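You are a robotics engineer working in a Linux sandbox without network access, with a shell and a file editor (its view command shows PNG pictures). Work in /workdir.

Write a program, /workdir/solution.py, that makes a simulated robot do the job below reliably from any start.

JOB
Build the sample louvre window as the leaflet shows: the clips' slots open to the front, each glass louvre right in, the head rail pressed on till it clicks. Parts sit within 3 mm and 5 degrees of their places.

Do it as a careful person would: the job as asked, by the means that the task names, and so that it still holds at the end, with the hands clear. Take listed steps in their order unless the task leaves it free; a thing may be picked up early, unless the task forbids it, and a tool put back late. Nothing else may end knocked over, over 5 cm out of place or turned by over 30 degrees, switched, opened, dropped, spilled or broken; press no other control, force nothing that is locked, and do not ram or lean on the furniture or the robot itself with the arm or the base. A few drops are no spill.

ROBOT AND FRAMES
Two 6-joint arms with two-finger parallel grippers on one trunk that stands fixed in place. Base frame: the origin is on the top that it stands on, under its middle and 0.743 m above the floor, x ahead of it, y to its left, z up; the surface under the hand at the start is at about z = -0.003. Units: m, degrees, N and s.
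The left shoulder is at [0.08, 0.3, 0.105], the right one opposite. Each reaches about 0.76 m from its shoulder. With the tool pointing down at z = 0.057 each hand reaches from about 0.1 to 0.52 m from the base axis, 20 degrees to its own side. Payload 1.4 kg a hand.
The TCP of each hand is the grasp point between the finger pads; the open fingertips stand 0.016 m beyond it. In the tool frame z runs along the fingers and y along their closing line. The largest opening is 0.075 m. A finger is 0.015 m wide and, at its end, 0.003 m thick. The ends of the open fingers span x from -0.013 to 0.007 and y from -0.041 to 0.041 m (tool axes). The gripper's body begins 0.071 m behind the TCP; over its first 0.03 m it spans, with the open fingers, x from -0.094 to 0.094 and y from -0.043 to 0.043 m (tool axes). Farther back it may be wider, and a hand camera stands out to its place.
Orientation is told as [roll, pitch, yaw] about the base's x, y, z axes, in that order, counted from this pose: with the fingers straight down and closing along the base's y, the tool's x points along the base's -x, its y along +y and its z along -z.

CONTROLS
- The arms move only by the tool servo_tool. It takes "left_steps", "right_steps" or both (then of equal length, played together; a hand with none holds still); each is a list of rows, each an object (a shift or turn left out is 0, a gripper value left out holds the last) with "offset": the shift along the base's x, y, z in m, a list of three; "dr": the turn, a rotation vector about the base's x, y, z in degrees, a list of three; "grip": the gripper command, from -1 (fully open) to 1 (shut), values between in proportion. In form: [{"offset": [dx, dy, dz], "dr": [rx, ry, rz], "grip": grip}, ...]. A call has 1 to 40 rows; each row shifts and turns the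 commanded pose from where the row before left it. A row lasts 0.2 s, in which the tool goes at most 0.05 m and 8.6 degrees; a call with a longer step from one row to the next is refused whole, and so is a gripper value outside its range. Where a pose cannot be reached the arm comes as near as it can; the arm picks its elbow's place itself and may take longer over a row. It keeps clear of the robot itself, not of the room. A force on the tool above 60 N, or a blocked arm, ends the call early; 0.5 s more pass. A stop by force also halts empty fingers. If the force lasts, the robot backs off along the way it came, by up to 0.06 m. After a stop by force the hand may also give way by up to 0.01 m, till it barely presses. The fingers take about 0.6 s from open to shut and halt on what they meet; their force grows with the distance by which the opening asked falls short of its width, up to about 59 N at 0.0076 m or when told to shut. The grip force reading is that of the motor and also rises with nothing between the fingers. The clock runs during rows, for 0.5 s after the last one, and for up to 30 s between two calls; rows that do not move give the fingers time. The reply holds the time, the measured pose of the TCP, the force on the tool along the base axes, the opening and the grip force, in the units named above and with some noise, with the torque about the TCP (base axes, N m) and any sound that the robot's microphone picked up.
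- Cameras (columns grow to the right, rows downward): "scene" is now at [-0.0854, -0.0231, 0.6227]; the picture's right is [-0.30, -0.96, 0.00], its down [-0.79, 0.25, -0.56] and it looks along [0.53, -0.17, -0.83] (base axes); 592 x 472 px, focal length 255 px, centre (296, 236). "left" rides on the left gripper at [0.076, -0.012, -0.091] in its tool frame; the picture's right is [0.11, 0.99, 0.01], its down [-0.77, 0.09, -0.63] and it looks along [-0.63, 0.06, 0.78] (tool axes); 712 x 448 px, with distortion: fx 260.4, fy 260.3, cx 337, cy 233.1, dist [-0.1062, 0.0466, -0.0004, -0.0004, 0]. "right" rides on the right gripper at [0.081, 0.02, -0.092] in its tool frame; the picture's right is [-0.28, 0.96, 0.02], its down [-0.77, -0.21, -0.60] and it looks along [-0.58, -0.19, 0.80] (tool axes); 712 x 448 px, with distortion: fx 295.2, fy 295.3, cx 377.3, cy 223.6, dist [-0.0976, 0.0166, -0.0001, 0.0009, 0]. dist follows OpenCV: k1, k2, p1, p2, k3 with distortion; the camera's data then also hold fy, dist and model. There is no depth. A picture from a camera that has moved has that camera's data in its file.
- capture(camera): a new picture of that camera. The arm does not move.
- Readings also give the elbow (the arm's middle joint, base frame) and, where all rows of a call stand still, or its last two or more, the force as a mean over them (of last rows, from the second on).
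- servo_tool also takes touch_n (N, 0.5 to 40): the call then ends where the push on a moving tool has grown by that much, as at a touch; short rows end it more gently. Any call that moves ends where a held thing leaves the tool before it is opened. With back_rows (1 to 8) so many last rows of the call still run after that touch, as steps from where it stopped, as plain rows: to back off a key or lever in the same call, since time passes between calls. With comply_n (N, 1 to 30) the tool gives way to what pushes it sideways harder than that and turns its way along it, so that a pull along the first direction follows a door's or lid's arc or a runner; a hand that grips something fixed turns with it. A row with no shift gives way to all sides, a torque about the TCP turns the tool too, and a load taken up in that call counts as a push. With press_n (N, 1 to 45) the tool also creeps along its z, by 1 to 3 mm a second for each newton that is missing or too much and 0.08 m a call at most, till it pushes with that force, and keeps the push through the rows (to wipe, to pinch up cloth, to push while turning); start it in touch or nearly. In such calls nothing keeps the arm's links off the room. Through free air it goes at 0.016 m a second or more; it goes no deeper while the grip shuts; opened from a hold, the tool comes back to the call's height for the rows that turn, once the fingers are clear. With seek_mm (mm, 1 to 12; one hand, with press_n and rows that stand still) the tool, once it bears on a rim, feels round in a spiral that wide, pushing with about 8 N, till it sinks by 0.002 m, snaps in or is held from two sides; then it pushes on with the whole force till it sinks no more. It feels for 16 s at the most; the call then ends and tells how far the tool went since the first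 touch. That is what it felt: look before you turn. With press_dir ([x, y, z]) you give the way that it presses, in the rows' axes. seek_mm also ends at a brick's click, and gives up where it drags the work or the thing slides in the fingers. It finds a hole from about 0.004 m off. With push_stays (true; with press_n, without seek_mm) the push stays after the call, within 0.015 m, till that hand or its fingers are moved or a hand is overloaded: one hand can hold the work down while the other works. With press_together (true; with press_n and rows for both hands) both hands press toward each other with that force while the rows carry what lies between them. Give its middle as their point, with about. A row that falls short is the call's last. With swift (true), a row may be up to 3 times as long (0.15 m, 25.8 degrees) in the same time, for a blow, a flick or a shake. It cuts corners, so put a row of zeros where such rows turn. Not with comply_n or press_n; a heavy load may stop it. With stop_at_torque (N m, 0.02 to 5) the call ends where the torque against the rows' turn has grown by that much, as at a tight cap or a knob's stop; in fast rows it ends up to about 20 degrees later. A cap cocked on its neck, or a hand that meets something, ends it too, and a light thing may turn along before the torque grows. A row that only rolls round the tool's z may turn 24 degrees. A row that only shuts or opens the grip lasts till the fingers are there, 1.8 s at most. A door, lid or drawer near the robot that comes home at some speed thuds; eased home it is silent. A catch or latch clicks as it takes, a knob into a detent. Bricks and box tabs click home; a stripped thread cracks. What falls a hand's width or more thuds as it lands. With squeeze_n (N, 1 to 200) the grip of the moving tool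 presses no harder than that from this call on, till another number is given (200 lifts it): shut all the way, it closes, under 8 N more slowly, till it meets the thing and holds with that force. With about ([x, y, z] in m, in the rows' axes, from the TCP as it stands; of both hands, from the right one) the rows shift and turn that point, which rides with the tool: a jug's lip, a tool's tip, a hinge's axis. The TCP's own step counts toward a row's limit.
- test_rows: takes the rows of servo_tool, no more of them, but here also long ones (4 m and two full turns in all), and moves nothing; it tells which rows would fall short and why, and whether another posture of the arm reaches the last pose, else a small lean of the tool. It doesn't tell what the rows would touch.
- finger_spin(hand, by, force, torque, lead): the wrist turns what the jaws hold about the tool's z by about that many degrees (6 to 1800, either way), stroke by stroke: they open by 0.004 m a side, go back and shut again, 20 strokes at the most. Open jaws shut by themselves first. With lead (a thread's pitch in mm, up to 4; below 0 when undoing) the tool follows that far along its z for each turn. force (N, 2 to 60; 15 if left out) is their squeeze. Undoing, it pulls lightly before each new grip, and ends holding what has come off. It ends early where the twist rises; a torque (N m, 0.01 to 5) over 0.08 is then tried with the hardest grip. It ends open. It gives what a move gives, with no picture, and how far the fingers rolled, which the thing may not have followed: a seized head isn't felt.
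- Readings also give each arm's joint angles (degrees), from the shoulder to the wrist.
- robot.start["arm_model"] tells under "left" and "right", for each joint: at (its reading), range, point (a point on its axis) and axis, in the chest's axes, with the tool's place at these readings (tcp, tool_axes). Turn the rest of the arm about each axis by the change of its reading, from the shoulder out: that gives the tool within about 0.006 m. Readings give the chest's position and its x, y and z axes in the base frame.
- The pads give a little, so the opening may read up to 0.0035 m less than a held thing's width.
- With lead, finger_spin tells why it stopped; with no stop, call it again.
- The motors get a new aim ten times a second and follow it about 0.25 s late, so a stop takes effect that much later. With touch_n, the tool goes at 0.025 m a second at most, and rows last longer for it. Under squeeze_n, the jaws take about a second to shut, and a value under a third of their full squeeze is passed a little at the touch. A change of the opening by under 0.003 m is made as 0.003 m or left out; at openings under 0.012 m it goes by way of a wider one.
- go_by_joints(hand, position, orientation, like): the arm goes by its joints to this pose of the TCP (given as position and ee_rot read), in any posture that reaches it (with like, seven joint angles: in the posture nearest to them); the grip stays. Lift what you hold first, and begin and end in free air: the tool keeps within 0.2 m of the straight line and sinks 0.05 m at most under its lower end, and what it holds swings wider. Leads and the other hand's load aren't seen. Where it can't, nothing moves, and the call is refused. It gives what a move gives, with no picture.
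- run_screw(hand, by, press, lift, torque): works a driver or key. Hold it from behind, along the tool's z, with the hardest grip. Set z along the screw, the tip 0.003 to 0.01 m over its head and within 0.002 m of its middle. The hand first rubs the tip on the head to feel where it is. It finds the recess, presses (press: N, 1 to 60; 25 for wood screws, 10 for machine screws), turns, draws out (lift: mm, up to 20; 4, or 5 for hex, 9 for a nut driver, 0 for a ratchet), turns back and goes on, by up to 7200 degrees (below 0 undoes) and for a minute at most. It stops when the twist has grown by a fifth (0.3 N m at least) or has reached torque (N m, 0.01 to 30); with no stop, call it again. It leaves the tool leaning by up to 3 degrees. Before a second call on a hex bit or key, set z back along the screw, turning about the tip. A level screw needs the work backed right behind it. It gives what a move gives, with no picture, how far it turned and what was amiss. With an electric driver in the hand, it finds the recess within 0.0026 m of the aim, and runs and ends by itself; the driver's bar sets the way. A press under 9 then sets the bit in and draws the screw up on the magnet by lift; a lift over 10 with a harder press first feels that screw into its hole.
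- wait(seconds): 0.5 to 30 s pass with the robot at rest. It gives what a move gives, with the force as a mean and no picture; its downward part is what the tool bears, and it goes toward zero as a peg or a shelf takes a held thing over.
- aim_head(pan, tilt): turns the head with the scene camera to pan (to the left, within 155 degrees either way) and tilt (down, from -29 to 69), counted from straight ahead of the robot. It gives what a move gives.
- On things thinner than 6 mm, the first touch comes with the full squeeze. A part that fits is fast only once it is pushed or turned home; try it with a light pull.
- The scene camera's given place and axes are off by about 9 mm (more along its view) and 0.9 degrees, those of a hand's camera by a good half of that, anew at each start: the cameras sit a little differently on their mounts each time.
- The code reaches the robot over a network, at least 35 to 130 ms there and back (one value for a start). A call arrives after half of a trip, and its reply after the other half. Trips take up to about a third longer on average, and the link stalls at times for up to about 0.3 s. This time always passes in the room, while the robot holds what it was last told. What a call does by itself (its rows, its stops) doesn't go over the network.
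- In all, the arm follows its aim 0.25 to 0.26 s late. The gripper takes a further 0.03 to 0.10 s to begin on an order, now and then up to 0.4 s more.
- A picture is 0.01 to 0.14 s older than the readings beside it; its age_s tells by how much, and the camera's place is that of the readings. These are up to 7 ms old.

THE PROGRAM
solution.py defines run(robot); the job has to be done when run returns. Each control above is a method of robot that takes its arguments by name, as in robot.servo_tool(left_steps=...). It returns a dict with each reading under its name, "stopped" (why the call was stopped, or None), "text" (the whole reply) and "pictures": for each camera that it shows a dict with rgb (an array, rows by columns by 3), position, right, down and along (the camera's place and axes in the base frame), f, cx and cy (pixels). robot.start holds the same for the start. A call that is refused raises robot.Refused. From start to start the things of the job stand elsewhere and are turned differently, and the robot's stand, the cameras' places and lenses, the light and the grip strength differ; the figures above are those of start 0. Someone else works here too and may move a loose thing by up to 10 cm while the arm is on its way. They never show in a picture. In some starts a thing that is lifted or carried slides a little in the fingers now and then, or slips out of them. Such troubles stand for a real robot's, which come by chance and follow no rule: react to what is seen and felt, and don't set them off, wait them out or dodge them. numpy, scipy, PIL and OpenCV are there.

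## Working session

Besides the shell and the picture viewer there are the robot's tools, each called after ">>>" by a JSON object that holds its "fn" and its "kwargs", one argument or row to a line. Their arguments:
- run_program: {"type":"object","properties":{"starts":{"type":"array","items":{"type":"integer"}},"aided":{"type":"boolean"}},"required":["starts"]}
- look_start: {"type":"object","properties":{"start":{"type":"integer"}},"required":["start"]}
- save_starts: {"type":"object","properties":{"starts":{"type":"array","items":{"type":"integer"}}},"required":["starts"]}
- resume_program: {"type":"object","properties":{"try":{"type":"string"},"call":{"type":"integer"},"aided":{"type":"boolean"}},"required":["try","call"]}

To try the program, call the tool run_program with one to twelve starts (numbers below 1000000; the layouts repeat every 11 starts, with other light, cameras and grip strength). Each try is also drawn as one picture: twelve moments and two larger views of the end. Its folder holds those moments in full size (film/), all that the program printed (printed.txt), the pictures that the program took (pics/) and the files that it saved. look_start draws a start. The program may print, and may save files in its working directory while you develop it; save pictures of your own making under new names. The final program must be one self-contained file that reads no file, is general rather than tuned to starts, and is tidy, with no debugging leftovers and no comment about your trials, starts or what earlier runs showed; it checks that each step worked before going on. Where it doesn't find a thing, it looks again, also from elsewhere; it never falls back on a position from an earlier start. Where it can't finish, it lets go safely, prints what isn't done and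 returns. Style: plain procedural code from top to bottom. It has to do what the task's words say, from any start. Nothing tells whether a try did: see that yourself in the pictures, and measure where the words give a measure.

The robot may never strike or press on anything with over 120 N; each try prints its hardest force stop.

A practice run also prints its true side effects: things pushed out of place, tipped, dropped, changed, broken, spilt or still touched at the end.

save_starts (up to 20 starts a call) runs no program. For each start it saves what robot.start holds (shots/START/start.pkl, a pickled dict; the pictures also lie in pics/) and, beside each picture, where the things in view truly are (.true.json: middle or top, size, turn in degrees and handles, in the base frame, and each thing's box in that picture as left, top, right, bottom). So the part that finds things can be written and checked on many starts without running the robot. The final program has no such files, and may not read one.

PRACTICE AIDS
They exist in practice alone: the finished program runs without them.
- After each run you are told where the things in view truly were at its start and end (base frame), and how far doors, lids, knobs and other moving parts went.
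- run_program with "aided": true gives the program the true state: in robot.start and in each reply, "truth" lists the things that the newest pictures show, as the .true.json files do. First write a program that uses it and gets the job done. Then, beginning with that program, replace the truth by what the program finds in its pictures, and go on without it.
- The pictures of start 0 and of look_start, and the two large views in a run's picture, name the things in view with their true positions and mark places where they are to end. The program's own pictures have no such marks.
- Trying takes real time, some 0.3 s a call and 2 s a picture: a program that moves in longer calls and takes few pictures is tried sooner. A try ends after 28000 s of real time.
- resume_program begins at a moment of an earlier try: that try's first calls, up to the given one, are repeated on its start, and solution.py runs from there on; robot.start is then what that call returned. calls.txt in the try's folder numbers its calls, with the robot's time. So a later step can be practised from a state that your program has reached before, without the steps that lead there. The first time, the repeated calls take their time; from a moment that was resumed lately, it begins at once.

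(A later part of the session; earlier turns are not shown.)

View /workdir/dev/a.png

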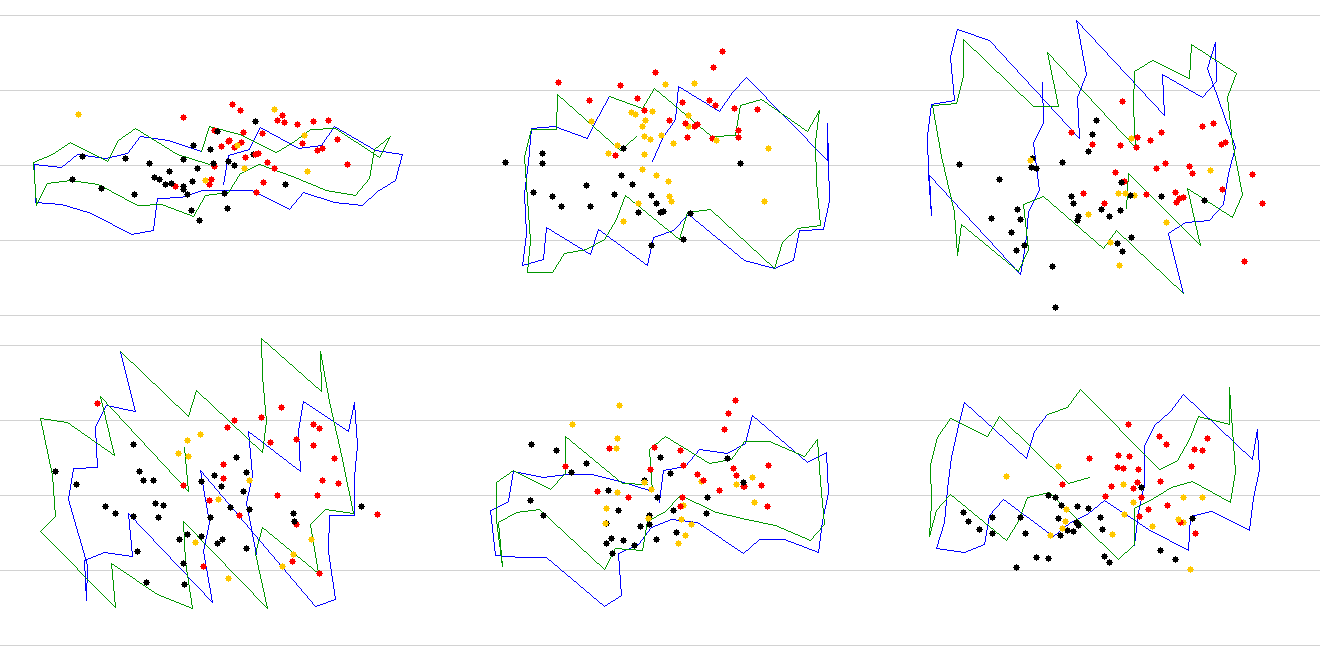

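```bash
cd /workdir && ls . src dev runs | head -150 && wc -l src/*.py
```

```text
.:
dev
log.pkl
out.txt
pics
runs
shots
solution.py
src
start0

dev:
a.png
b.png
base0.py
c.png
ed.py
env.py
fake.py
id.npz
k1.py
k2.py
k3.py
k4.py
lag.py
lay.py
lg.py
m1.pkl
m1.py
m2.py
m3.py
m4.py
m5.py
mk.sh
mont.py
ms.pkl
o.sh
q.py
q2.py
rp.py
sim.py
sims.sh
src_024
t0.py
t1.py
t2.py
t3.py
t4.py
t5.py
t6.py
top.py
tops.pkl
v1.py
v2.py
v3.py
v4.py
v5.py
v6.py
vis0.py
wrap.py

runs:
002_start1
003_start0
004_start0
004_start3
004_start9
005_start3
006_start8
007_start8
008_start0
009_start22
009_start23
009_start24
009_start25
009_start26
009_start27
009_start28
009_start29
009_start30
009_start31
009_start32
011_start22
011_start26
011_start29
011_start31
011_start32
012_start22
012_start32
013_start22
013_start32
014_start22
015_start22
016_start22
017_start22
018_start22
019_start22
020_start22
021_start33
021_start34
021_start36
021_start37
021_start43
022_start33
022_start43
023_start43
024_start33
025_start33
026_start33
027_start33
028_start45
028_start47
028_start48
028_start53
029_start48
030_start48
031_start45

src:
a.py
b.py
c.py
d.py
e.py
f.py
g.py
  176 src/a.py
  203 src/b.py
  272 src/c.py
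  181 src/d.py
  225 src/e.py
  324 src/f.py
  280 src/g.py
 1661 total
```

```bash
cd /workdir && cat src/a.py src/b.py
```

```text
"""Builds the sample louvre window: four times two clips and a louvre, then the head rail.

Lengths are in mm, angles in degrees and poses are 4 x 4 matrices. One Kalman filter holds
the errors of the arms and cameras and the poses of all things. It is fed by fitting the
edges of box models to the pictures.
"""
import itertools
from types import SimpleNamespace

import cv2
import numpy as np
from scipy.linalg import block_diag
from scipy.sparse.csgraph import dijkstra
from scipy.spatial.distance import cdist
from scipy.spatial.transform import Rotation

# ------------------------------------------------------------------ geometry

X, Y, Z = np.eye(3)
inv, norm = np.linalg.inv, np.linalg.norm
W = SimpleNamespace()  # what is known about the robot and the room


def pose(shift=(0, 0, 0), turn=(0, 0, 0)):
    shift, turn = np.broadcast_arrays(shift, turn)
    m = np.zeros(shift.shape[:-1] + (4, 4))
    m[..., :3, :3] = Rotation.from_rotvec(np.radians(turn)).as_matrix()
    m[..., :3, 3] = shift
    m[..., 3, 3] = 1
    return m


def spin(axis, angle, shift=(0, 0, 0)):
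    return pose(shift, np.multiply.outer(angle, axis))


def turn_of(m):
    return Rotation.from_matrix(m[..., :3, :3].copy()).as_rotvec(degrees=True)


def apply(m, points):
    points = np.asarray(points, float)
    shift = m[..., :3, 3] if points.ndim == 1 else m[..., None, :3, 3]
    return points @ np.swapaxes(m[..., :3, :3], -1, -2) + shift


def plus(m, step):
    """Shifts a pose and turns it about its own origin."""
    out = pose(turn=step[..., 3:]) @ m
    out[..., :3, 3] = m[..., :3, 3] + step[..., :3]
    return out


def minus(a, b):
    return np.concatenate([(a - b)[..., :3, 3], turn_of(a @ inv(b))], -1)


def yaw_of(m):
    return np.degrees(np.arctan2(m[..., 1, 0], m[..., 0, 0]))


def wrap(angle):
    return (angle + 180) % 360 - 180


def grid(*axes):
    return np.stack(np.meshgrid(*axes, indexing="ij"), -1).reshape(-1, len(axes)).astype(float)


def box_distance(boxes, points):
    """Signed distance to the nearest of the boxes (x0, x1, y0, y1, z0, z1)."""
    d = np.maximum(boxes[:, ::2] - points[:, None], points[:, None] - boxes[:, 1::2])
    return (norm(np.maximum(d, 0), axis=2) + np.minimum(d.max(2), 0)).min(1)


def behind_boxes(boxes, points, eye):
    ray = (eye - points + 1e-7)[:, None]
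    a = (boxes[:, ::2] + 0.15 - points[:, None]) / ray
    b = (boxes[:, 1::2] - 0.15 - points[:, None]) / ray
    enter, leave = np.minimum(a, b).max(2), np.maximum(a, b).min(2)
    return (np.maximum(enter, 0) < np.minimum(leave, 1)).any(1)


def behind_balls(centres, radii, points, eye):
    outside = norm(centres - eye, axis=1) > radii + 15
    centres, radii, ray = centres[outside] - eye, radii[outside], points - eye
    dots, lengths = ray @ centres.T, (ray * ray).sum(1)[:, None]
    along = np.clip(dots / lengths, 0, 1)
    return (along * (along * lengths - 2 * dots) + (centres ** 2).sum(1) < radii ** 2).any(1)


# ------------------------------------------------------------------ the parts at nominal size


def mirrored(*boxes):
    return list(boxes) + [(-b[1], -b[0]) + b[2:] for b in boxes]


def model(name, boxes, step, lines=(), weight=0, **more):
    """A union of boxes, with points and directions along its edges and further lines."""
    boxes, points, directions = np.array(boxes, float), [], []
    edges = [(np.array(a, float), np.array(b, float), False)
             for line in lines for a, b in zip(line, line[1:])]
    for box in boxes:
        corners = itertools.combinations(grid(*box.reshape(3, 2)), 2)
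        edges += [(a, b, True) for a, b in corners if (a != b).sum() == 1]
    for a, b, of_box in edges:
        count, direction = max(1, int(norm(b - a) / step)), (b - a) / norm(b - a)
        p = a + np.outer((np.arange(count) + 0.5) / count, b - a)
        if of_box:
            around = grid((-0.2, 0.2), (-0.2, 0.2)) @ [np.roll(direction, 1), np.roll(direction, 2)]
            p = p[sum(box_distance(boxes, p + d) < 0 for d in around) % 2 == 1]
        points += list(p)
        directions += [direction] * len(p)
    low, high = boxes[:, ::2].min(0), boxes[:, 1::2].max(0)
    hull = np.array(more.pop("hull", [np.c_[low, high].ravel()]), float)
    return SimpleNamespace(name=name, weight=weight, boxes=boxes, hull=hull, points=np.array(points),
                           directions=np.array(directions), corners=grid(*np.c_[low, high]),
                           middle=(low + high) / 2, radius=norm(high - low) / 2, **more)


def grips_round(point, turn, backs):
    """Tool poses that close along the turned y axis through a point, from all sides."""
    return np.array([pose(point, turn) @ spin(Y, angle) @ spin(Z, flip, (0, 0, -back))
                     for back in backs for flip in (0, 180) for angle in range(0, 360, 10)])


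def clip_model(name, side, letter):
    """x runs from the foot to the slotted face; the slot opens toward side * y."""
    boxes = [(-17, -3, -12, 12, -20, 20), (-3, 0.4, -4.5, 4.5, -20, 20), (0.4, 17, -22, 22, -20, 20)]
    slot = [[(17, side * y, z) for y, z in
             ((22, 16.8), (18, 12.2), (-15.8, -11.6), (-12, -17.1), (19.3, 4.8), (22, 4.8))]]
    grips = [grips_round(point, turn, [back]) for back in (8, 17, 24)
             for point, turn in (((8, 0, 0), 0 * Z), ((0, 0, 0), 90 * Z), ((5, 0, 0), 90 * X))]
    return model(name, boxes, 1.5, slot if side else (), side=side, letter=letter, colour="grey",
                 core=grid((-10, 8), (-8, 8), (-10, 15)), spacing=(3, 10, 360),
                 halo=apply(spin(Z, np.arange(0, 360, 30)), (50, 0, 10)), grips=np.concatenate(grips),
                 faces=pose(turn=[0 * X, 90 * X, -90 * X, 90 * Y, -90 * Y, 180 * X]))


JAMB_X, JAMB_TOP, SILL_TOP, CLIP_X, CLIP_HEIGHT, SLOT_SLOPE = 113, 202, 32, 103, 40, 35

# The frame's front, marked by the nose of the sill, is its -y.
FRAME = model(
    "frame",
    [(-145, 145, -55, 55, 0, 16), (-125, 125, -22, 22, 16, 32), (-100, 100, -30, -22, 17, 24)]
    + mirrored((120.5, 122.9, -12.5, 12.5, 32, 202), (103.1, 122.9, -14.9, -12.5, 32, 202),
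               (103.1, 122.9, 12.5, 14.9, 32, 202), (103.1, 105.5, 5, 12.5, 32, 202),
               (103.1, 105.5, -12.5, -5, 32, 202)),
    3, hull=[(-145, 145, -55, 55, 0, 16), (-125, 125, -30, 22, 16, 32)]
    + mirrored((103, 123, -15, 15, 32, 202)), colour="red", spacing=(6, 4, 180), faces=spin(X, [0]),
    halo=grid((-150, 150), (-45, 45), (50, 120, 190)),
    core=np.r_[grid((0, -35, 35, -70, 70), (-12, 12), 30), grid((-113, 113), 0, (70, 110, 150, 190))])
CLIP = clip_model("clip", 0, None)
LEFT_CLIP = clip_model("left clip", -1, [(6.3, 4), (6.3, -2.9), (11.2, -2.9)])
RIGHT_CLIP = clip_model("right clip", 1, [(11, 3.3), (11, -3.3), (7, -3.3), (6, -1.8), (7, 0.2), (11, 0.2),
                                          (7.8, 0.2), (5.9, 3.2)])
LOUVRE = model("louvre", [(-97.7, 97.7, -3, 3, -35, 35)], 2, weight=2.3,
               grips=np.array([spin(Y, 180 + tilt, (0, 0, 27)) @ spin(Z, flip)
                               for tilt in (0, 8, -8, 16, -16) for flip in (0, 180)]))
RAIL = model("head rail", [(-125, 125, -18, 18, 0, 15.5)] + mirrored((107, 119, -11.5, 11.5, -10, 0)),
             2, weight=1.2, colour="red", spacing=(5, 4, 180),
             halo=np.r_[grid((-90, 0, 90), (-40, 40), 20), grid((-145, 145), (-9, 0, 9), 20)],
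             core=grid((0, -60, 60, -115, 115), (-9, 9), 12), faces=spin(X, [0, 90, -90, 180]),
             grips=np.concatenate([grips_round((x, 0, 8), 0 * Z, (6, 14)) for x in (0, -45, 45, -90, 90)]))
STAND_SLOTS = (-57, -19, 19, 57)
STAND = model("stand", [(-65, 65, -74, 74, 0, 26)], 3)
FULL_STAND = model("stand with louvres",
                   [(-65, 65, -74, 74, 0, 26)] + [(-97.7, 97.7, y - 3, y + 3, 8, 78) for y in STAND_SLOTS],
                   3, colour="cyan", spacing=(5, 4, 180), core=grid((0, -88, 88), (-19, 19, -57, 57), (68, 35)),
                   halo=np.r_[grid((-120, 120), STAND_SLOTS, 50), grid((-60, 0, 60), (-95, 95), 50)])
# The leaflet is a board that leans back, printed with a title and four by three panels.
LEAFLET = model("leaflet", [(-210, 210, 0, 2, 0, 305)], 6, hull=[(-212, 212, -2, 60, 0, 307), (-212, 212, 0, 165, 0, 130)])
LEAFLET_INK = np.array([(-198, 158, -1, 1, 275, 297), (103, 195, -1, 1, 25, 62)]
                       + [(x - 30, x + 30, -1, 1, z, z + 60) for x in (-152, -51, 50) for z in (12, 100, 189)]
                       + [(121, 181, -1, 1, z, z + 60) for z in (100, 189)], float)


# ------------------------------------------------------------------ arms

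LOWEST = np.array([-148, -88, 2, -88, 2, -118.0])
HIGHEST = np.array([148, 118, 175, 88, 178, 118.0])
WANDER = np.array([0.1, 0.1, 0.1, 0.15, 0.18, 0.22])
DOWN = spin(Y, 180)

# Balls (x, y, z, radius) that cover each link; a finger's are (x, z, radius).
LINK_BALLS = [np.array(balls, float) for balls in (
    [(0, 0, -60, 45), (20, 0, 0, 48)],
    [(0, 0, z, 38) for z in (45, 90, 135, 180, 220)] + [(0, 0, 264, 48)],
    [(10, 0, 55, 45), (55, 0, 60, 42), (245, 0, 60, 42)] + [(x, 0, 60, 32) for x in (100, 135, 170, 205)],
    [(35, 0, -5, 32), (70, 0, -30, 32), (72, 0, -74, 38)],
    [(-44, 0, z, 30) for z in (-95, -125, -155, -180)] + [(x, 0, -120, 9) for x in (0, 20, 40, 60)]
    + [(x, y, -73, 14) for x in (-85, -58, -30, -2) for y in (-38, -13, 13, 38)])]
FINGER_BALLS = np.array([
    (5, 14, 2), (-4, 14, 2), (4, 7, 3.5), (-6, 7, 3.5), (4, 0, 5), (-8, 0, 5), (4, -8, 7), (-17, -8, 7),
    (3, -18, 9), (-14, -18, 9), (-31, -18, 9), (2, -31, 12), (-22, -31, 12), (-47, -31, 12),
    (1, -50, 16), (-24, -50, 16), (-48, -50, 16), (-72, -52, 16)], float)


def chain(arm, q):
    """Poses of the links at joint angles q; the last one is the tool."""
    q = np.asarray(q, float).T
    turret = spin(Z, q[0], arm.shoulder)
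    upper = turret @ spin(Y, q[1], (20, 0, 0))
    fore = upper @ spin(Y, q[2] - 90, (0, 0, 264))
    wrist = fore @ spin(Y, q[3] - 90, (245, 0, 60))
    hand = wrist @ spin(X, 90 - q[4], (0, 0, -74)) @ spin(Z, -q[5]) @ spin(Y, 180, (-44, 0, -166.3))
    return turret, upper, fore, wrist, hand


def angles(arm, m):
    """Joint angles for tool poses; out of reach, they come out beyond their limits."""
    wx, wy, wz = (apply(m, (-44, 0, -166.3)) - arm.shoulder).T
    swing = np.degrees(np.arctan2(wy, wx))
    r = spin(Z, -swing) @ m @ DOWN
    pitch = np.arctan2(r[..., 0, 2], r[..., 2, 2])
    out, up = np.hypot(wx, wy) - 20 + 74 * np.sin(pitch), wz + 74 * np.cos(pitch)
    a, b, d = 264, np.hypot(245, 60), np.hypot(out, up)
    lean = np.arctan2(out, up) - np.arccos(np.clip((a * a + d * d - b * b) / (2 * a * d), -1, 1))
    elbow = np.pi + np.arctan2(60, 245) - np.arccos(np.clip((a * a + b * b - d * d) / (2 * a * b), -1, 1))
    rest = np.degrees([lean, elbow * (d < a + b - 4), pitch + np.pi - lean - elbow,
                       np.arccos(np.clip(-r[..., 1, 2], -1, 1)), -np.arctan2(r[..., 1, 0], r[..., 1, 1])])
    return np.array([swing, *rest]).T


def leeway(q):
    return np.minimum(q - LOWEST, HIGHEST - q).min(-1)


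def joint_error(arm, q, x):
    """True less read joint angles: offsets, sag under weight, play and a wandering rest."""
    upper, fore, hand = np.radians(np.cumsum(q[..., 1:4], -1) - (0, 90, 180)).T
    wrist = 0.2 * np.cos(hand) - 1.3 * np.sin(hand)
    elbow = wrist + 4.8 * np.cos(fore) + 1.2 * np.sin(fore)
    load = np.array([0 * hand, elbow + 8.3 * np.sin(upper), elbow, wrist, 0 * hand, 0 * hand]).T
    return (x[..., arm.offset] + (0.07 + x[..., arm.sag]) * load
            - (0.07 + x[..., arm.play]) * arm.flank + x[..., arm.wander])


def footing(arm, x):
    return plus(pose(arm.shoulder), x[..., arm.base]) @ pose(-arm.shoulder)


def links(arm, q, x):
    """True poses of the links at joint readings q."""
    base = footing(arm, x)
    return [base @ m for m in chain(arm, q + joint_error(arm, q, x))]


def tool(arm, x=None):
    return links(arm, arm.q, W.x if x is None else x)[-1]


def solve(arm, m):
    """Joint readings at which the tool truly has these poses."""
    q = angles(arm, inv(footing(arm, W.x)) @ m)
    return q - joint_error(arm, q, W.x)


def balls(arm, q, width=None):
    """Centres and radii of the balls that cover an arm at joint readings q."""
    x, z, r = FINGER_BALLS.T
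    y = (arm.width if width is None else width) / 2 + r
    hand = np.vstack([LINK_BALLS[-1], np.r_[apply(arm.mount, (0, 0, -14)), 19],
                      np.c_[x, y, z, r], np.c_[x, -y, z, r]])
    local = LINK_BALLS[:-1] + [hand]
    return (np.concatenate([apply(m, b[:, :3]) for m, b in zip(links(arm, q, W.x), local)], -2),
            np.concatenate([b[:, 3] for b in local]))


# ------------------------------------------------------------------ the estimate


def unknowns(sigmas):
    index = len(W.x) + np.arange(len(sigmas))
    W.x = np.r_[W.x, np.zeros(len(sigmas))]
    W.cov = block_diag(W.cov, np.diag(np.square(sigmas)))
    return index


def read_tool(reply, name):
    turn = Rotation.from_euler("xyz", reply[name + "_ee_rot"], degrees=True).as_rotvec(degrees=True)
    return pose(np.multiply(reply[name + "_position"], 1000), turn) @ DOWN


def read_camera(picture):
    axes = np.array([picture["right"], picture["down"], picture["along"]]).T
    return pose(np.multiply(picture["position"], 1000), turn_of(axes))


def new_arm(name, side):
    start = W.robot.start
    at = read_tool(start, name)
    arm = SimpleNamespace(
        name=name, shoulder=np.array([60, 300 * side, 105.0]), command=at, flank=np.zeros(6),
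        width=start[name + "_width"] * 1000, mount=inv(at) @ read_camera(start["pictures"][name]),
        offset=unknowns([0.8, 0.8, 1, 1.5, 2, 3]), sag=unknowns([0.05] * 6),
        play=unknowns([0.07] * 6), wander=unknowns(WANDER), bracket=unknowns([4] * 3 + [0.4] * 3),
        base=unknowns([4, 4, 2, 0.6, 0.6, 0.1]))
    arm.q = angles(arm, at)
    return arm


def begin(robot):
    W.robot, W.random, W.unseen = robot, np.random.default_rng(0), 290
    W.x, W.cov, W.things, W.heard = np.zeros(0), np.zeros((0, 0)), [], ""
    W.table, W.size = unknowns([6, 0.06])
    W.head = unknowns([7, 7, 12, 0.7, 0.7, 0.7])
    W.left, W.right = W.arms = new_arm("left", 1), new_arm("right", -1)


def moved(arm, at):
    """Takes in a new reading of the tool; the farther it went, the less the old error holds."""
    q = angles(arm, at)
    keep = np.exp(-abs(q - arm.q).sum() / 25 - abs(q - arm.q) / 5)
    arm.flank = np.clip(arm.flank + (q - arm.q) / 0.17, -1, 1)
    arm.q, i = q, arm.wander
    W.x[i] *= keep
    W.cov[i] *= keep[:, None]
    W.cov[:, i] *= keep
    W.cov[i, i] += WANDER ** 2 * (1 - keep ** 2)


def other_arm(arm):
    return W.left if arm is W.right else W.right


def is_arm(holder):
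    return holder is W.left or holder is W.right


def place(thing, x=None):
    """Pose of a thing, of a tool or (for None) of the table top."""
    x = W.x if x is None else x
    if thing is None:
        return pose(np.multiply.outer(x[..., W.table] - 4, Z))
    if is_arm(thing):
        return tool(thing, x)
    return place(thing.on, x) @ plus(thing.pose, x[..., thing.index])


def size(thing=None):
    return np.exp(W.x[W.size if thing is None else thing.size])


def loose(shift, turn):
    """Uncertainty of a thing that rests on something level."""
    return np.array([shift, shift, 0.1, 0.05, 0.05, turn])


def doubt(thing, sigmas):
    W.cov[thing.index, thing.index] += np.square(sigmas)


def put(thing, on, at, sigmas):
    """Notes that a thing now has this pose and rides on a tool, a thing or the table."""
    thing.on, thing.pose = on, inv(place(on)) @ at
    W.x[thing.index] = W.cov[thing.index] = W.cov[:, thing.index] = 0
    doubt(thing, sigmas)


def new_thing(kind, on, at, sigmas):
    thing = SimpleNamespace(number=len(W.x), kind=kind, index=unknowns(np.zeros(6)), size=W.size)
    put(thing, on, at, sigmas)
    W.things.append(thing)
    return thing


def held(arm):
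    return next((t for t in W.things if t.on is arm), None)


def among(thing, things):
    return any(thing is t for t in things)


def whole(thing):
    """A thing and all that rides on it."""
    return [t for t in W.things if thing and (t is thing or t.on is thing)]
```

```bash
cd /workdir && cat src/c.py src/d.py
```

```text
# ------------------------------------------------------------------ seeing


def take(arm):
    """A picture from that hand (or, for None, the head), with its edges and colours."""
    name = arm.name if arm else "scene"
    picture = W.robot.capture(camera=name)["pictures"][name]
    lens = np.array([[picture["f"], 0, picture["cx"]],
                     [0, picture.get("fy", picture["f"]), picture["cy"]], [0, 0, 1]])
    rgb = np.ascontiguousarray(picture["rgb"], np.uint8)
    maps = cv2.initUndistortRectifyMap(lens, np.array(picture.get("dist", np.zeros(5))), None, lens,
                                       rgb.shape[1::-1], cv2.CV_32FC1)
    rgb = cv2.remap(rgb, *maps, cv2.INTER_CUBIC, borderMode=cv2.BORDER_REPLICATE)
    shot = SimpleNamespace(arm=arm, at=read_camera(picture), lens=lens, last=np.array(rgb.shape[1::-1]) - 1,
                           tone=cv2.GaussianBlur(np.sqrt(rgb + np.float32(8)), (0, 0), 0.6))
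    if arm:
        moved(arm, shot.at @ inv(arm.mount))

    soft = cv2.GaussianBlur(shot.tone, (0, 0), 0.6)
    gx, gy = cv2.Sobel(soft, -1, 1, 0), cv2.Sobel(soft, -1, 0, 1)
    angle = np.arctan2(2 * (gx * gy).sum(2), (gx * gx - gy * gy).sum(2)) / 2
    strength = np.sqrt((gx * gx + gy * gy).sum(2)) * 125
    faint = float(np.clip(1.6 * np.median(strength), 130, 260))
    edges = cv2.Canny(np.int16(strength * np.cos(angle)), np.int16(strength * np.sin(angle)),
                      faint, 1.7 * faint, L2gradient=True) > 0
    shot.faint = faint / 1000
    shot.to_edge = np.array([
        cv2.distanceTransform(np.uint8(~edges | (abs(np.sin(angle - a)) > 0.28)), cv2.DIST_L2, 3)
        for a in np.arange(12) * np.pi / 12])

    r, g, b = 2 * np.log(soft).transpose(2, 0, 1)
    hue = np.dstack([r - g, g - b])
    ahead = pixels(shot, apply(inv(camera(shot)), grid(range(100, 600, 15), range(-400, 50, 15), 0)))
    ahead = np.r_[ahead[in_picture(shot, ahead)], [shot.last / 2]]
    table = np.clip(2 - norm((hue - np.median(lookup(shot, hue, ahead), 0)) * (10, 6), axis=2), 0, 1)
    grey = np.clip(np.minimum(0.45 - abs(r - b), 0.3 - abs(r - g + 0.03)) / 0.15, 0, 1)
    ink = cv2.morphologyEx(g, cv2.MORPH_BLACKHAT, np.ones((25, 25)))
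    shot.ink = cv2.GaussianBlur(np.clip(ink / 0.4, 0, 1), (0, 0), 2.5)
    shot.colours = {"grey": (grey * (1 - table / 2), table)}
    for colour, level in (("red", (r - g - 0.55) / 0.3), ("cyan", ((g + b) / 2 - r + 0.02) / 0.1)):
        shot.colours[colour] = np.clip(level, 0, 1), 1 - np.clip(level, 0, 1)
    return shot


def camera(shot, x=None):
    x = W.x if x is None else x
    at, i = (tool(shot.arm, x) @ shot.arm.mount, shot.arm.bracket) if shot.arm else (shot.at, W.head)
    return at @ pose(x[..., i[:3]], x[..., i[3:]])


def relative(shot, thing, x):
    """Pose of a thing before the camera, as if it had its nominal size."""
    m = inv(camera(shot, x)) @ place(thing, x)
    m[..., :3, 3] /= np.exp(x[..., thing.size, None])
    return m


def pixels(shot, points):
    return points[..., :2] / np.maximum(points[..., 2:], 1) * np.diag(shot.lens)[:2] + shot.lens[:2, 2]


def outline(shot, m, kind, which):
    """Pixels of a model's edge points, and the edges' normals there."""
    at = pixels(shot, apply(m, kind.points[which]))
    along = pixels(shot, apply(m, kind.points[which] + 0.1 * kind.directions[which])) - at
    return at, along[..., ::-1] * (1, -1) / (norm(along, axis=-1, keepdims=True) + 1e-9)


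def lookup(shot, image, at, *layer):
    u, v = np.moveaxis(np.clip(at + 0.5, 0, shot.last).astype(int), -1, 0)
    return image[(*layer, v, u)]


def in_picture(shot, at):
    return ((at > 3) & (at < shot.last - 3)).all(-1)


def nearness(shot, at, normals, reach):
    """1 on an edge that runs the same way, falling to 0 at so many pixels from it."""
    layer = np.round(np.arctan2(normals[..., 1], normals[..., 0]) * 12 / np.pi).astype(int) % 12
    near = np.maximum(1 - lookup(shot, shot.to_edge, at, layer) / reach, 0)
    return np.where(in_picture(shot, at), near, 0.2)


def covered(points, eye, but=(), arms=None):
    """Which points lie behind the arms, the head's pole or things other than these."""
    hidden = behind_balls(POLE[:-3, :3], POLE[:-3, 3] - 8, points, eye)
    for arm in W.arms if arms is None else arms:
        centres, radii = balls(arm, arm.q)
        hidden |= behind_balls(centres, radii + (0 if but and but[0].on is arm else 3), points, eye)
    for thing in W.things:
        if not among(thing, but):
            back, s = inv(place(thing)), size(thing)
            hidden |= behind_boxes(thing.kind.hull, apply(back, points) / s, apply(back, eye) / s)
    return hidden


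def in_view(shot, thing, m):
    """Indices of the edge points that the picture should show, some 3 pixels apart."""
    kind, lens = thing.kind, camera(shot)
    at = pixels(shot, apply(m, kind.points))
    i = np.flatnonzero(in_picture(shot, at) & (apply(m, kind.points)[:, 2] > 25))
    i = i[~behind_boxes(kind.boxes, kind.points[i], inv(m)[:3, 3])]
    i = i[np.unique(np.c_[at[i] // 3, kind.directions[i]], axis=0, return_index=True)[1]]
    return i[~covered(apply(lens, apply(m, kind.points[i]) * size(thing)), lens[:3, 3], [thing])]


def edge_offsets(shot, at, normals, reach):
    """Offset and strength of the best edge along each normal, to a fraction of a pixel."""
    steps = np.arange(-reach - 1, reach + 1.1, 0.5)
    across = at[:, None] + steps[:, None] * normals[:, None]
    profile = sum(cv2.remap(shot.tone, np.float32(across + side * normals[:, None, ::-1] * (1, -1)), None,
                            cv2.INTER_CUBIC, borderMode=cv2.BORDER_REPLICATE) for side in (-1.3, 0, 1.3)) / 3
    slope = norm(profile[:, 2:] - profile[:, :-2], axis=2)
    steps, a, b, c = steps[2:-2], slope[:, :-2], slope[:, 1:-1], slope[:, 2:]
    merit = ((b >= a) & (b > c) & (b > shot.faint)) * np.minimum(b, 0.8) * np.exp(-0.85 * (steps / reach) ** 2)
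    best = np.arange(len(at)), merit.argmax(1)
    a, b, c = a[best], b[best], c[best]
    return steps[best[1]] + (a - c) / 4 / np.minimum(a - 2 * b + c, -1e-6), b * (merit[best] > 0)


def rough_fit(shot, kind, m, cov, which):
    """Searches the poses that the uncertainty allows for the one nearest to the edges."""
    which = W.random.permutation(which)[:200]
    at, normals = outline(shot, m, kind, which)
    root, tries = np.linalg.cholesky(cov), W.random.normal(size=(2000, 6))
    spread = np.median(norm(outline(shot, plus(m, tries[:30] @ root.T), kind, which)[0] - at, axis=2))
    if spread < 1.5:
        return m
    tries = tries[:int(200 * spread)]
    for reach in np.geomspace(np.clip(spread, 3, 12), 2, int(np.clip(spread, 5, 12))):
        at = pixels(shot, apply(plus(m, tries @ root.T), kind.points[which]))
        merit = nearness(shot, at, normals, reach).mean(1) - 0.002 * (tries ** 2).sum(1)
        best = tries[np.argsort(-merit)[:30]]
        scatter = W.random.normal(size=(390, 30)) @ (best - best.mean(0)) / 10
        tries = np.r_[best[:5], np.tile(best, (13, 1)) + scatter]
    return plus(m, root @ best[0])


def fit(shot, thing, expected, cov):
    """Lays a thing's edges on the picture. None if too little of it is in view."""
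    kind, which = thing.kind, in_view(shot, thing, expected)
    if len(which) < 25:
        return None
    m = rough_fit(shot, kind, expected, cov, which)
    which = in_view(shot, thing, m)
    if len(which) < 25:
        return None
    noise = (0.13 + (0.25 * shot.lens[0, 0] / norm(apply(m, kind.middle))) ** 2) * max(1, len(which) / 60) ** 0.75
    for reach in (3, 2, 2, 1.5):
        at, normals = outline(shot, m, kind, which)
        offsets, strength = edge_offsets(shot, at, normals, reach)
        nudged = pixels(shot, apply(plus(m, np.eye(6) / 100), kind.points[which]))
        slopes, step = ((nudged - at) * normals).sum(2) * 100, np.zeros(6)
        for _ in range(4):
            miss = offsets - step @ slopes
            weights = np.minimum(strength / 0.6, 1) ** 2 / (1 + (miss * 4 / reach) ** 2) / noise
            information = slopes * weights @ slopes.T
            step = np.linalg.solve(information + inv(cov),
                                   slopes @ (weights * offsets) - inv(cov) @ minus(m, expected))
        m = plus(m, step)
    miss = offsets - step @ slopes
    return SimpleNamespace(pose=m, information=information, pull=slopes @ (weights * miss), count=len(which),
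                           match=np.mean((strength > 0) * np.exp(-(miss / 0.7) ** 2)))


def linearised(shot, thing, x):
    m = relative(shot, thing, x)
    return m, minus(relative(shot, thing, x + np.eye(len(x)) / 1000), m).T * 1000


MODEL_ERROR = np.diag(np.square([0.15, 0.15, 0.3, 0.1, 0.1, 0.1]))
GOOD_MATCH = 0.45


def expect(shot, thing):
    """A thing's pose before the camera, its uncertainty, and how it hangs on the unknowns."""
    expected, slopes = linearised(shot, thing, W.x)
    return expected, slopes @ W.cov @ slopes.T + 4 * MODEL_ERROR, slopes


def observe(shot, thing, sigmas=None):
    """Corrects the estimate by one thing in a picture, allowing for a move of that size.

    True if the thing is there, False if it isn't, None if its place is out of view.
    """
    expected, cov, slopes = expect(shot, thing)
    found = fit(shot, thing, expected, cov)
    if found is None:
        return None
    if sigmas is not None:
        shifts = slopes[:, thing.index] * sigmas
        other = fit(shot, thing, expected, cov + shifts @ shifts.T)
        found = other if other and other.match > found.match + 0.1 else found
    surprise = minus(found.pose, expected)
    surprise = surprise @ inv(cov) @ surprise
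    trace(shot, thing, found, surprise)  # dev
    if found.match < GOOD_MATCH or (surprise > 25 and sigmas is None):
        return False
    if surprise > 15 and sigmas is not None:
        doubt(thing, sigmas)

    soften = inv(np.eye(6) + found.information @ MODEL_ERROR)
    information, x = soften @ found.information, W.x
    for _ in range(3):
        m, slopes = linearised(shot, thing, x)
        gain = W.cov @ slopes.T @ inv(np.eye(6) + information @ slopes @ W.cov @ slopes.T)
        x = W.x + gain @ (soften @ found.pull + information @ (minus(found.pose, m) + slopes @ (x - W.x)))
    cov = W.cov - gain @ information @ slopes @ W.cov
    W.x, W.cov = x, (cov + cov.T) / 2
    return True


def resting(kind, spots, yaws, face=np.eye(4), scale=None):
    """Poses of a thing that lies on the table, turned onto that face."""
    low = apply(face, kind.corners)[:, 2].min() * (scale or size())
    return place(None) @ spin(Z, yaws, np.insert(np.asarray(spots, float), 2, -low, -1)) @ face


def tint(shot, kind, face, scale, tries):
    """How well the colours on and round a thing fit, for each try (x, y, yaw)."""
    m = inv(camera(shot)) @ spin(Z, tries[:, 2], tries * (1, 1, 0))
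    core = apply(resting(kind, (0, 0), 0, face, scale), kind.core * scale)
    on, beside = (lookup(shot, colour, pixels(shot, apply(m, points))).mean(1)
                  for colour, points in zip(shot.colours[kind.colour], (core, kind.halo * scale)))
    return on * (0.3 + 0.7 * beside)


def likeness(shot, kind, face, scale, tries, reach):
    """How well edges and colours fit, for each try (x, y, yaw)."""
    m = inv(camera(shot)) @ resting(kind, tries[:, :2], tries[:, 2], face, scale)
    m[:, :3, 3] /= scale
    which = np.linspace(0, len(kind.points) - 1, 150).astype(int)
    eyes = inv(m)[:, :3, 3]
    _, first, group = np.unique(np.round(eyes / norm(eyes, axis=1)[:, None] * 5) @ (1, 11, 121),
                                return_index=True, return_inverse=True)
    shown = np.array([~behind_boxes(kind.boxes, kind.points[which], eye) for eye in eyes[first]])[group]
    edges = (nearness(shot, *outline(shot, m, kind, which), reach) * shown).sum(1) / (shown.sum(1) + 1)
    return edges * np.sqrt(tint(shot, kind, face, scale, tries))


def find(shot, kind, face=np.eye(4), scale=None, most=2):
    """The likeliest poses of things of this kind on the free table, with their likeness."""
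    scale, lens = scale or size(), camera(shot)
    step, turn, period = kind.spacing
    height = apply(resting(kind, (0, 0), 0, face, scale), kind.core[0] * scale)[2]
    points = grid(range(0, 860, step), range(-800, 360, step), height)
    at = pixels(shot, apply(inv(lens), points))
    points = points[in_picture(shot, at) & (lookup(shot, shot.colours[kind.colour][0], at) > 0.4)]
    points = points[room(points, 0) > 8]
    points = points[~covered(points, lens[:3, 3])]
    if not len(points):
        return []
    yaws = np.arange(0, period, turn)
    tries = points[:, None] - apply(spin(Z, yaws) @ face, kind.core[0] * scale)
    tries[..., 2] = yaws
    tries, results, what = tries.reshape(-1, 3), [], (shot, kind, face, scale)
    merit = np.concatenate([tint(*what, part) for part in np.array_split(tries, 10)])
    tries = tries[np.argsort(-merit)[:3000 * most]]
    merit = np.concatenate([likeness(*what, part, 4) for part in np.array_split(tries, most)])
    while len(tries) and len(results) < most:
        best = tries[merit.argmax()]
        far = norm(tries[:, :2] - best[:2], axis=1) > 34
        tries, merit = tries[far], merit[far]
        for width in (1, 0.5, 0.25):
            near = best + np.r_[[(0, 0, 0)], W.random.normal(size=(150, 3)) * (step, step, turn) * width]
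            rates = likeness(*what, near, 2.5)
            best = near[rates.argmax()]
        results.append((rates.max(), resting(kind, best[:2], best[2], face, scale)))
    return sorted(results, key=lambda result: -result[0])


# ------------------------------------------------------------------ moving

POLE = np.array([(0, 0, 20, 60), (0, 0, 55, 55)] + [(-z / 10, 0, z, 38) for z in range(100, 600, 35)], float)
PLATES = np.array([(-20, 70, -400, -200, -10, 22), (-20, 70, 200, 400, -10, 22)], float)
STIFFNESS = np.array([24, 24, 24, 3, 3, 3])  # N mm per square degree
JOINT_COST = np.array([1, 1, 1, 0.6, 0.5, 0.25])


def room(centres, radii, skip=(), most=55):
    """Free space between each ball and the things on the table."""
    gap, radii = np.full(len(centres), float(most)), np.broadcast_to(radii, len(centres))
    for thing in W.things:
        if not among(thing, skip):
            at, s = place(thing), size(thing)
            near = norm(centres - apply(at, thing.kind.middle * s), axis=1) < thing.kind.radius * s + most + radii
            if near.any():
                d = box_distance(thing.kind.hull * s, apply(inv(at), centres[near])) - radii[near]
                gap[near] = np.minimum(gap[near], d)
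    return gap


def clearance(arm, q, width=None, skip=()):
    """Least free space round the arm and its load for each row of joint readings."""
    centres, radii = balls(arm, q, width)
    load = held(arm)
    if load and not among(load, skip):
        points = np.r_[load.kind.corners, load.kind.points[::8]] * size()
        carried = links(arm, q, W.x)[-1] @ inv(tool(arm)) @ place(load)
        centres = np.concatenate([centres, apply(carried, points)], 1)
        radii, skip = np.r_[radii, np.zeros(len(points))], (*skip, load)
    own = norm(centres[:, 18:, None] - centres[:, None, :7], axis=3) - radii[18:, None] - radii[:7]
    centres, radii, other = centres[:, 4:], radii[4:], other_arm(arm)
    fixed = np.r_[np.column_stack(balls(other, other.q)), POLE]
    flat, flat_radii = centres.reshape(-1, 3), np.tile(radii, len(q))
    boxes = np.r_[PLATES, [(W.unseen / 1.6, 1000, -1000, 1000, -100, W.unseen)]]
    gap = np.minimum.reduce([(cdist(flat, fixed[:, :3]) - fixed[:, 3]).min(1), box_distance(boxes, flat),
                             flat[:, 2] - place(None)[2, 3]]) - flat_radii
    gap = np.minimum(gap, room(flat, flat_radii, skip))
    return np.minimum(gap.reshape(len(q), -1).min(1), own.min((1, 2)))


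def servo(arm, rows, **options):
    """Runs rows of the servo tool and takes in the readings. False if it was stopped."""
    reply = W.robot.servo_tool(**{arm.name + "_steps": rows}, **options)
    W.heard += str(reply.get("heard") or "")
    for each in W.arms:
        each.width, each.force = reply[each.name + "_width"] * 1000, np.array(reply[each.name + "_force"])
        moved(each, read_tool(reply, each.name))
    if reply["stopped"] or any("out of reach" in key for key in reply):
        arm.command = read_tool(reply, arm.name)
        return False
    return True


def send(arm, commands, still=1, **options):
    """Runs the tool through commanded poses and some rows of standing still."""
    poses = np.array([arm.command, *commands])
    steps = minus(poses[1:], poses[:-1]) if len(commands) else []
    rows = [{"offset": (s[:3] / 1000).tolist(), "dr": s[3:].tolist()} for s in steps]
    rows += [{"offset": [0, 0, 0]}] * still
    arm.command = poses[-1]
    return all(servo(arm, rows[i:i + 40], **options) for i in range(0, len(rows), 40))


def set_opening(arm, width):
    for _ in range(3):
        if servo(arm, [{"grip": float(np.clip(1 - width / 37.5, -1, 1))}]):
            return


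def line(a, b, step=25.0, turn=6.0):
    d = minus(b, a)
    count = int(max(norm(d[:3]) / step, norm(d[3:]) / turn)) + 1
    return plus(a, np.outer(np.arange(1, count + 1) / count, d))


def order(arm, q):
    """The tool command for these joint readings, allowing for the sag under the hand's load."""
    load = held(arm)
    if load:
        heights = np.array([(chain(arm, q + d)[-1] @ load.pose)[..., 2, 3] for d in np.eye(7, 6)]).T
        q = q + load.kind.weight * size() ** 3 * (heights[..., :6] - heights[..., 6:]) / STIFFNESS
    return chain(arm, q)[-1]


def glide(arm, *targets, step=25.0, keep_lag=False, **options):
    """Moves the tool along straight lines; keep_lag goes on allowing for what it now trails by."""
    commands, lag = [arm.command], keep_lag * minus(arm.command, order(arm, arm.q))
    for target in targets:
        commands += list(line(commands[-1], plus(order(arm, solve(arm, target)), lag), step, min(step, 6)))
    return send(arm, commands[1:], **options)


def settle(arm, target, tolerance=1.5, rounds=3):
    """Adds to the command what the soft joints fall short by."""
    for _ in range(rounds):
        miss = minus(target, tool(arm))
        if max(norm(miss[:3]), 1.5 * norm(miss[3:])) > tolerance:
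            send(arm, line(arm.command, plus(arm.command, np.clip(miss, -8, 8)), 3, 2))


def between(a, b, step):
    return np.linspace(a, b, int(norm((b - a) * JOINT_COST) / step) + 2)


def route(arm, goal, gap):
    """Corners of a free way in joint space, or None."""
    start = arm.q
    ends = np.array([start, goal])
    need = min(gap, clearance(arm, ends).min() - 2)
    if clearance(arm, between(start, goal, 2)).min() > need:
        return ends
    share = np.clip(W.random.uniform(-0.3, 1.3, (600, 4)), 0, 1)
    share[::2, 1:3] = share[::2, :1]
    nodes = start + share[:, [0, 1, 1, 1, 2, 2]] * (goal - start)
    nodes[:, 1:5] += share[:, 3:] ** 2 * (resting_joints(arm) - nodes)[:, 1:5]
    nodes += W.random.normal((0, -0.6, -0.3, -0.5, 0, 0), 1, (600, 6)) * W.random.uniform(2, 25, (600, 1))
    nodes = nodes[leeway(nodes) > 4]
    nodes = nodes[abs(angles(arm, chain(arm, nodes)[-1]) - nodes).max(1) < 1]
    nodes = np.r_[ends, nodes[clearance(arm, nodes) > gap + 3]]
    cost, free = cdist(nodes * JOINT_COST, nodes * JOINT_COST) + 5, set()
    for _ in range(400):
        before = dijkstra(cost, indices=1, return_predecessors=True)[1]
        if before[0] < 0:
            break
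        way = [0]
        while way[-1] != 1:
            way.append(before[way[-1]])
        for a, b in zip(way, way[1:]):
            if (a, b) not in free and clearance(arm, between(nodes[a], nodes[b], 2)).min() <= need:
                cost[a, b] = cost[b, a] = np.inf
                cost[max(a, b)] += 3
                break
            free.add((a, b))
        else:
            return nodes[way]
    return None


def travel(arm, goal):
    """Takes the arm to these joint readings, round whatever is in the way."""
    way = next((w for w in (route(arm, goal, gap) for gap in (22, 22, 16, 10)) if w is not None), None)
    if way is None or leeway(goal) < 0:
        return False
    commands = [arm.command]
    for a, b in zip(way, way[1:]):
        for m in order(arm, between(a, b, 4)[1:]):
            commands += list(line(commands[-1], m, 45, 8.3))
    return send(arm, commands[1:], still=2)


def aloft(arm, bearing, reach, height, tilt):
    """A tool pose in the arm's own upright plane, with the fingers tilted outward."""
    return spin(Z, bearing, arm.shoulder * (1, 1, 0)) @ spin(Y, 180 - tilt, (reach, 0, height))


def resting_joints(arm):
    return solve(arm, aloft(arm, 5 if arm is W.right else -15, 260, 360, 52))


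def rest(arm):
    return travel(arm, resting_joints(arm))


def look(arm, target, distance, side=Z, cone=50, thing=None, whim=5):
    """A picture of a point, taken by that hand from about that distance and side, or None."""
    lenses = pose(turn=Rotation.random(6000, W.random).as_rotvec(degrees=True))
    back = apply(lenses, (0, 0.25, -0.97))
    off = np.degrees(np.arccos(np.clip(back @ side / norm(side), -1, 1)))
    lenses[:, :3, 3] = target + back * distance * W.random.uniform(0.9, 1.15, (len(back), 1))
    q = solve(arm, lenses @ inv(arm.mount))
    cost = norm((q - arm.q) * JOINT_COST, axis=1) / 2 + off + whim * W.random.random(len(q))
    ranks = np.argsort(cost)
    for i in ranks[((leeway(q) > 4) & (off < cone))[ranks]][:150]:
        if clearance(arm, q[[i]])[0] > 25 and not covered(
                target + grid((-10, 10), (-10, 10), 10), lenses[i, :3, 3], whole(thing), [other_arm(arm)]).any():
            if travel(arm, q[i]):
                return take(arm)
    return None
```

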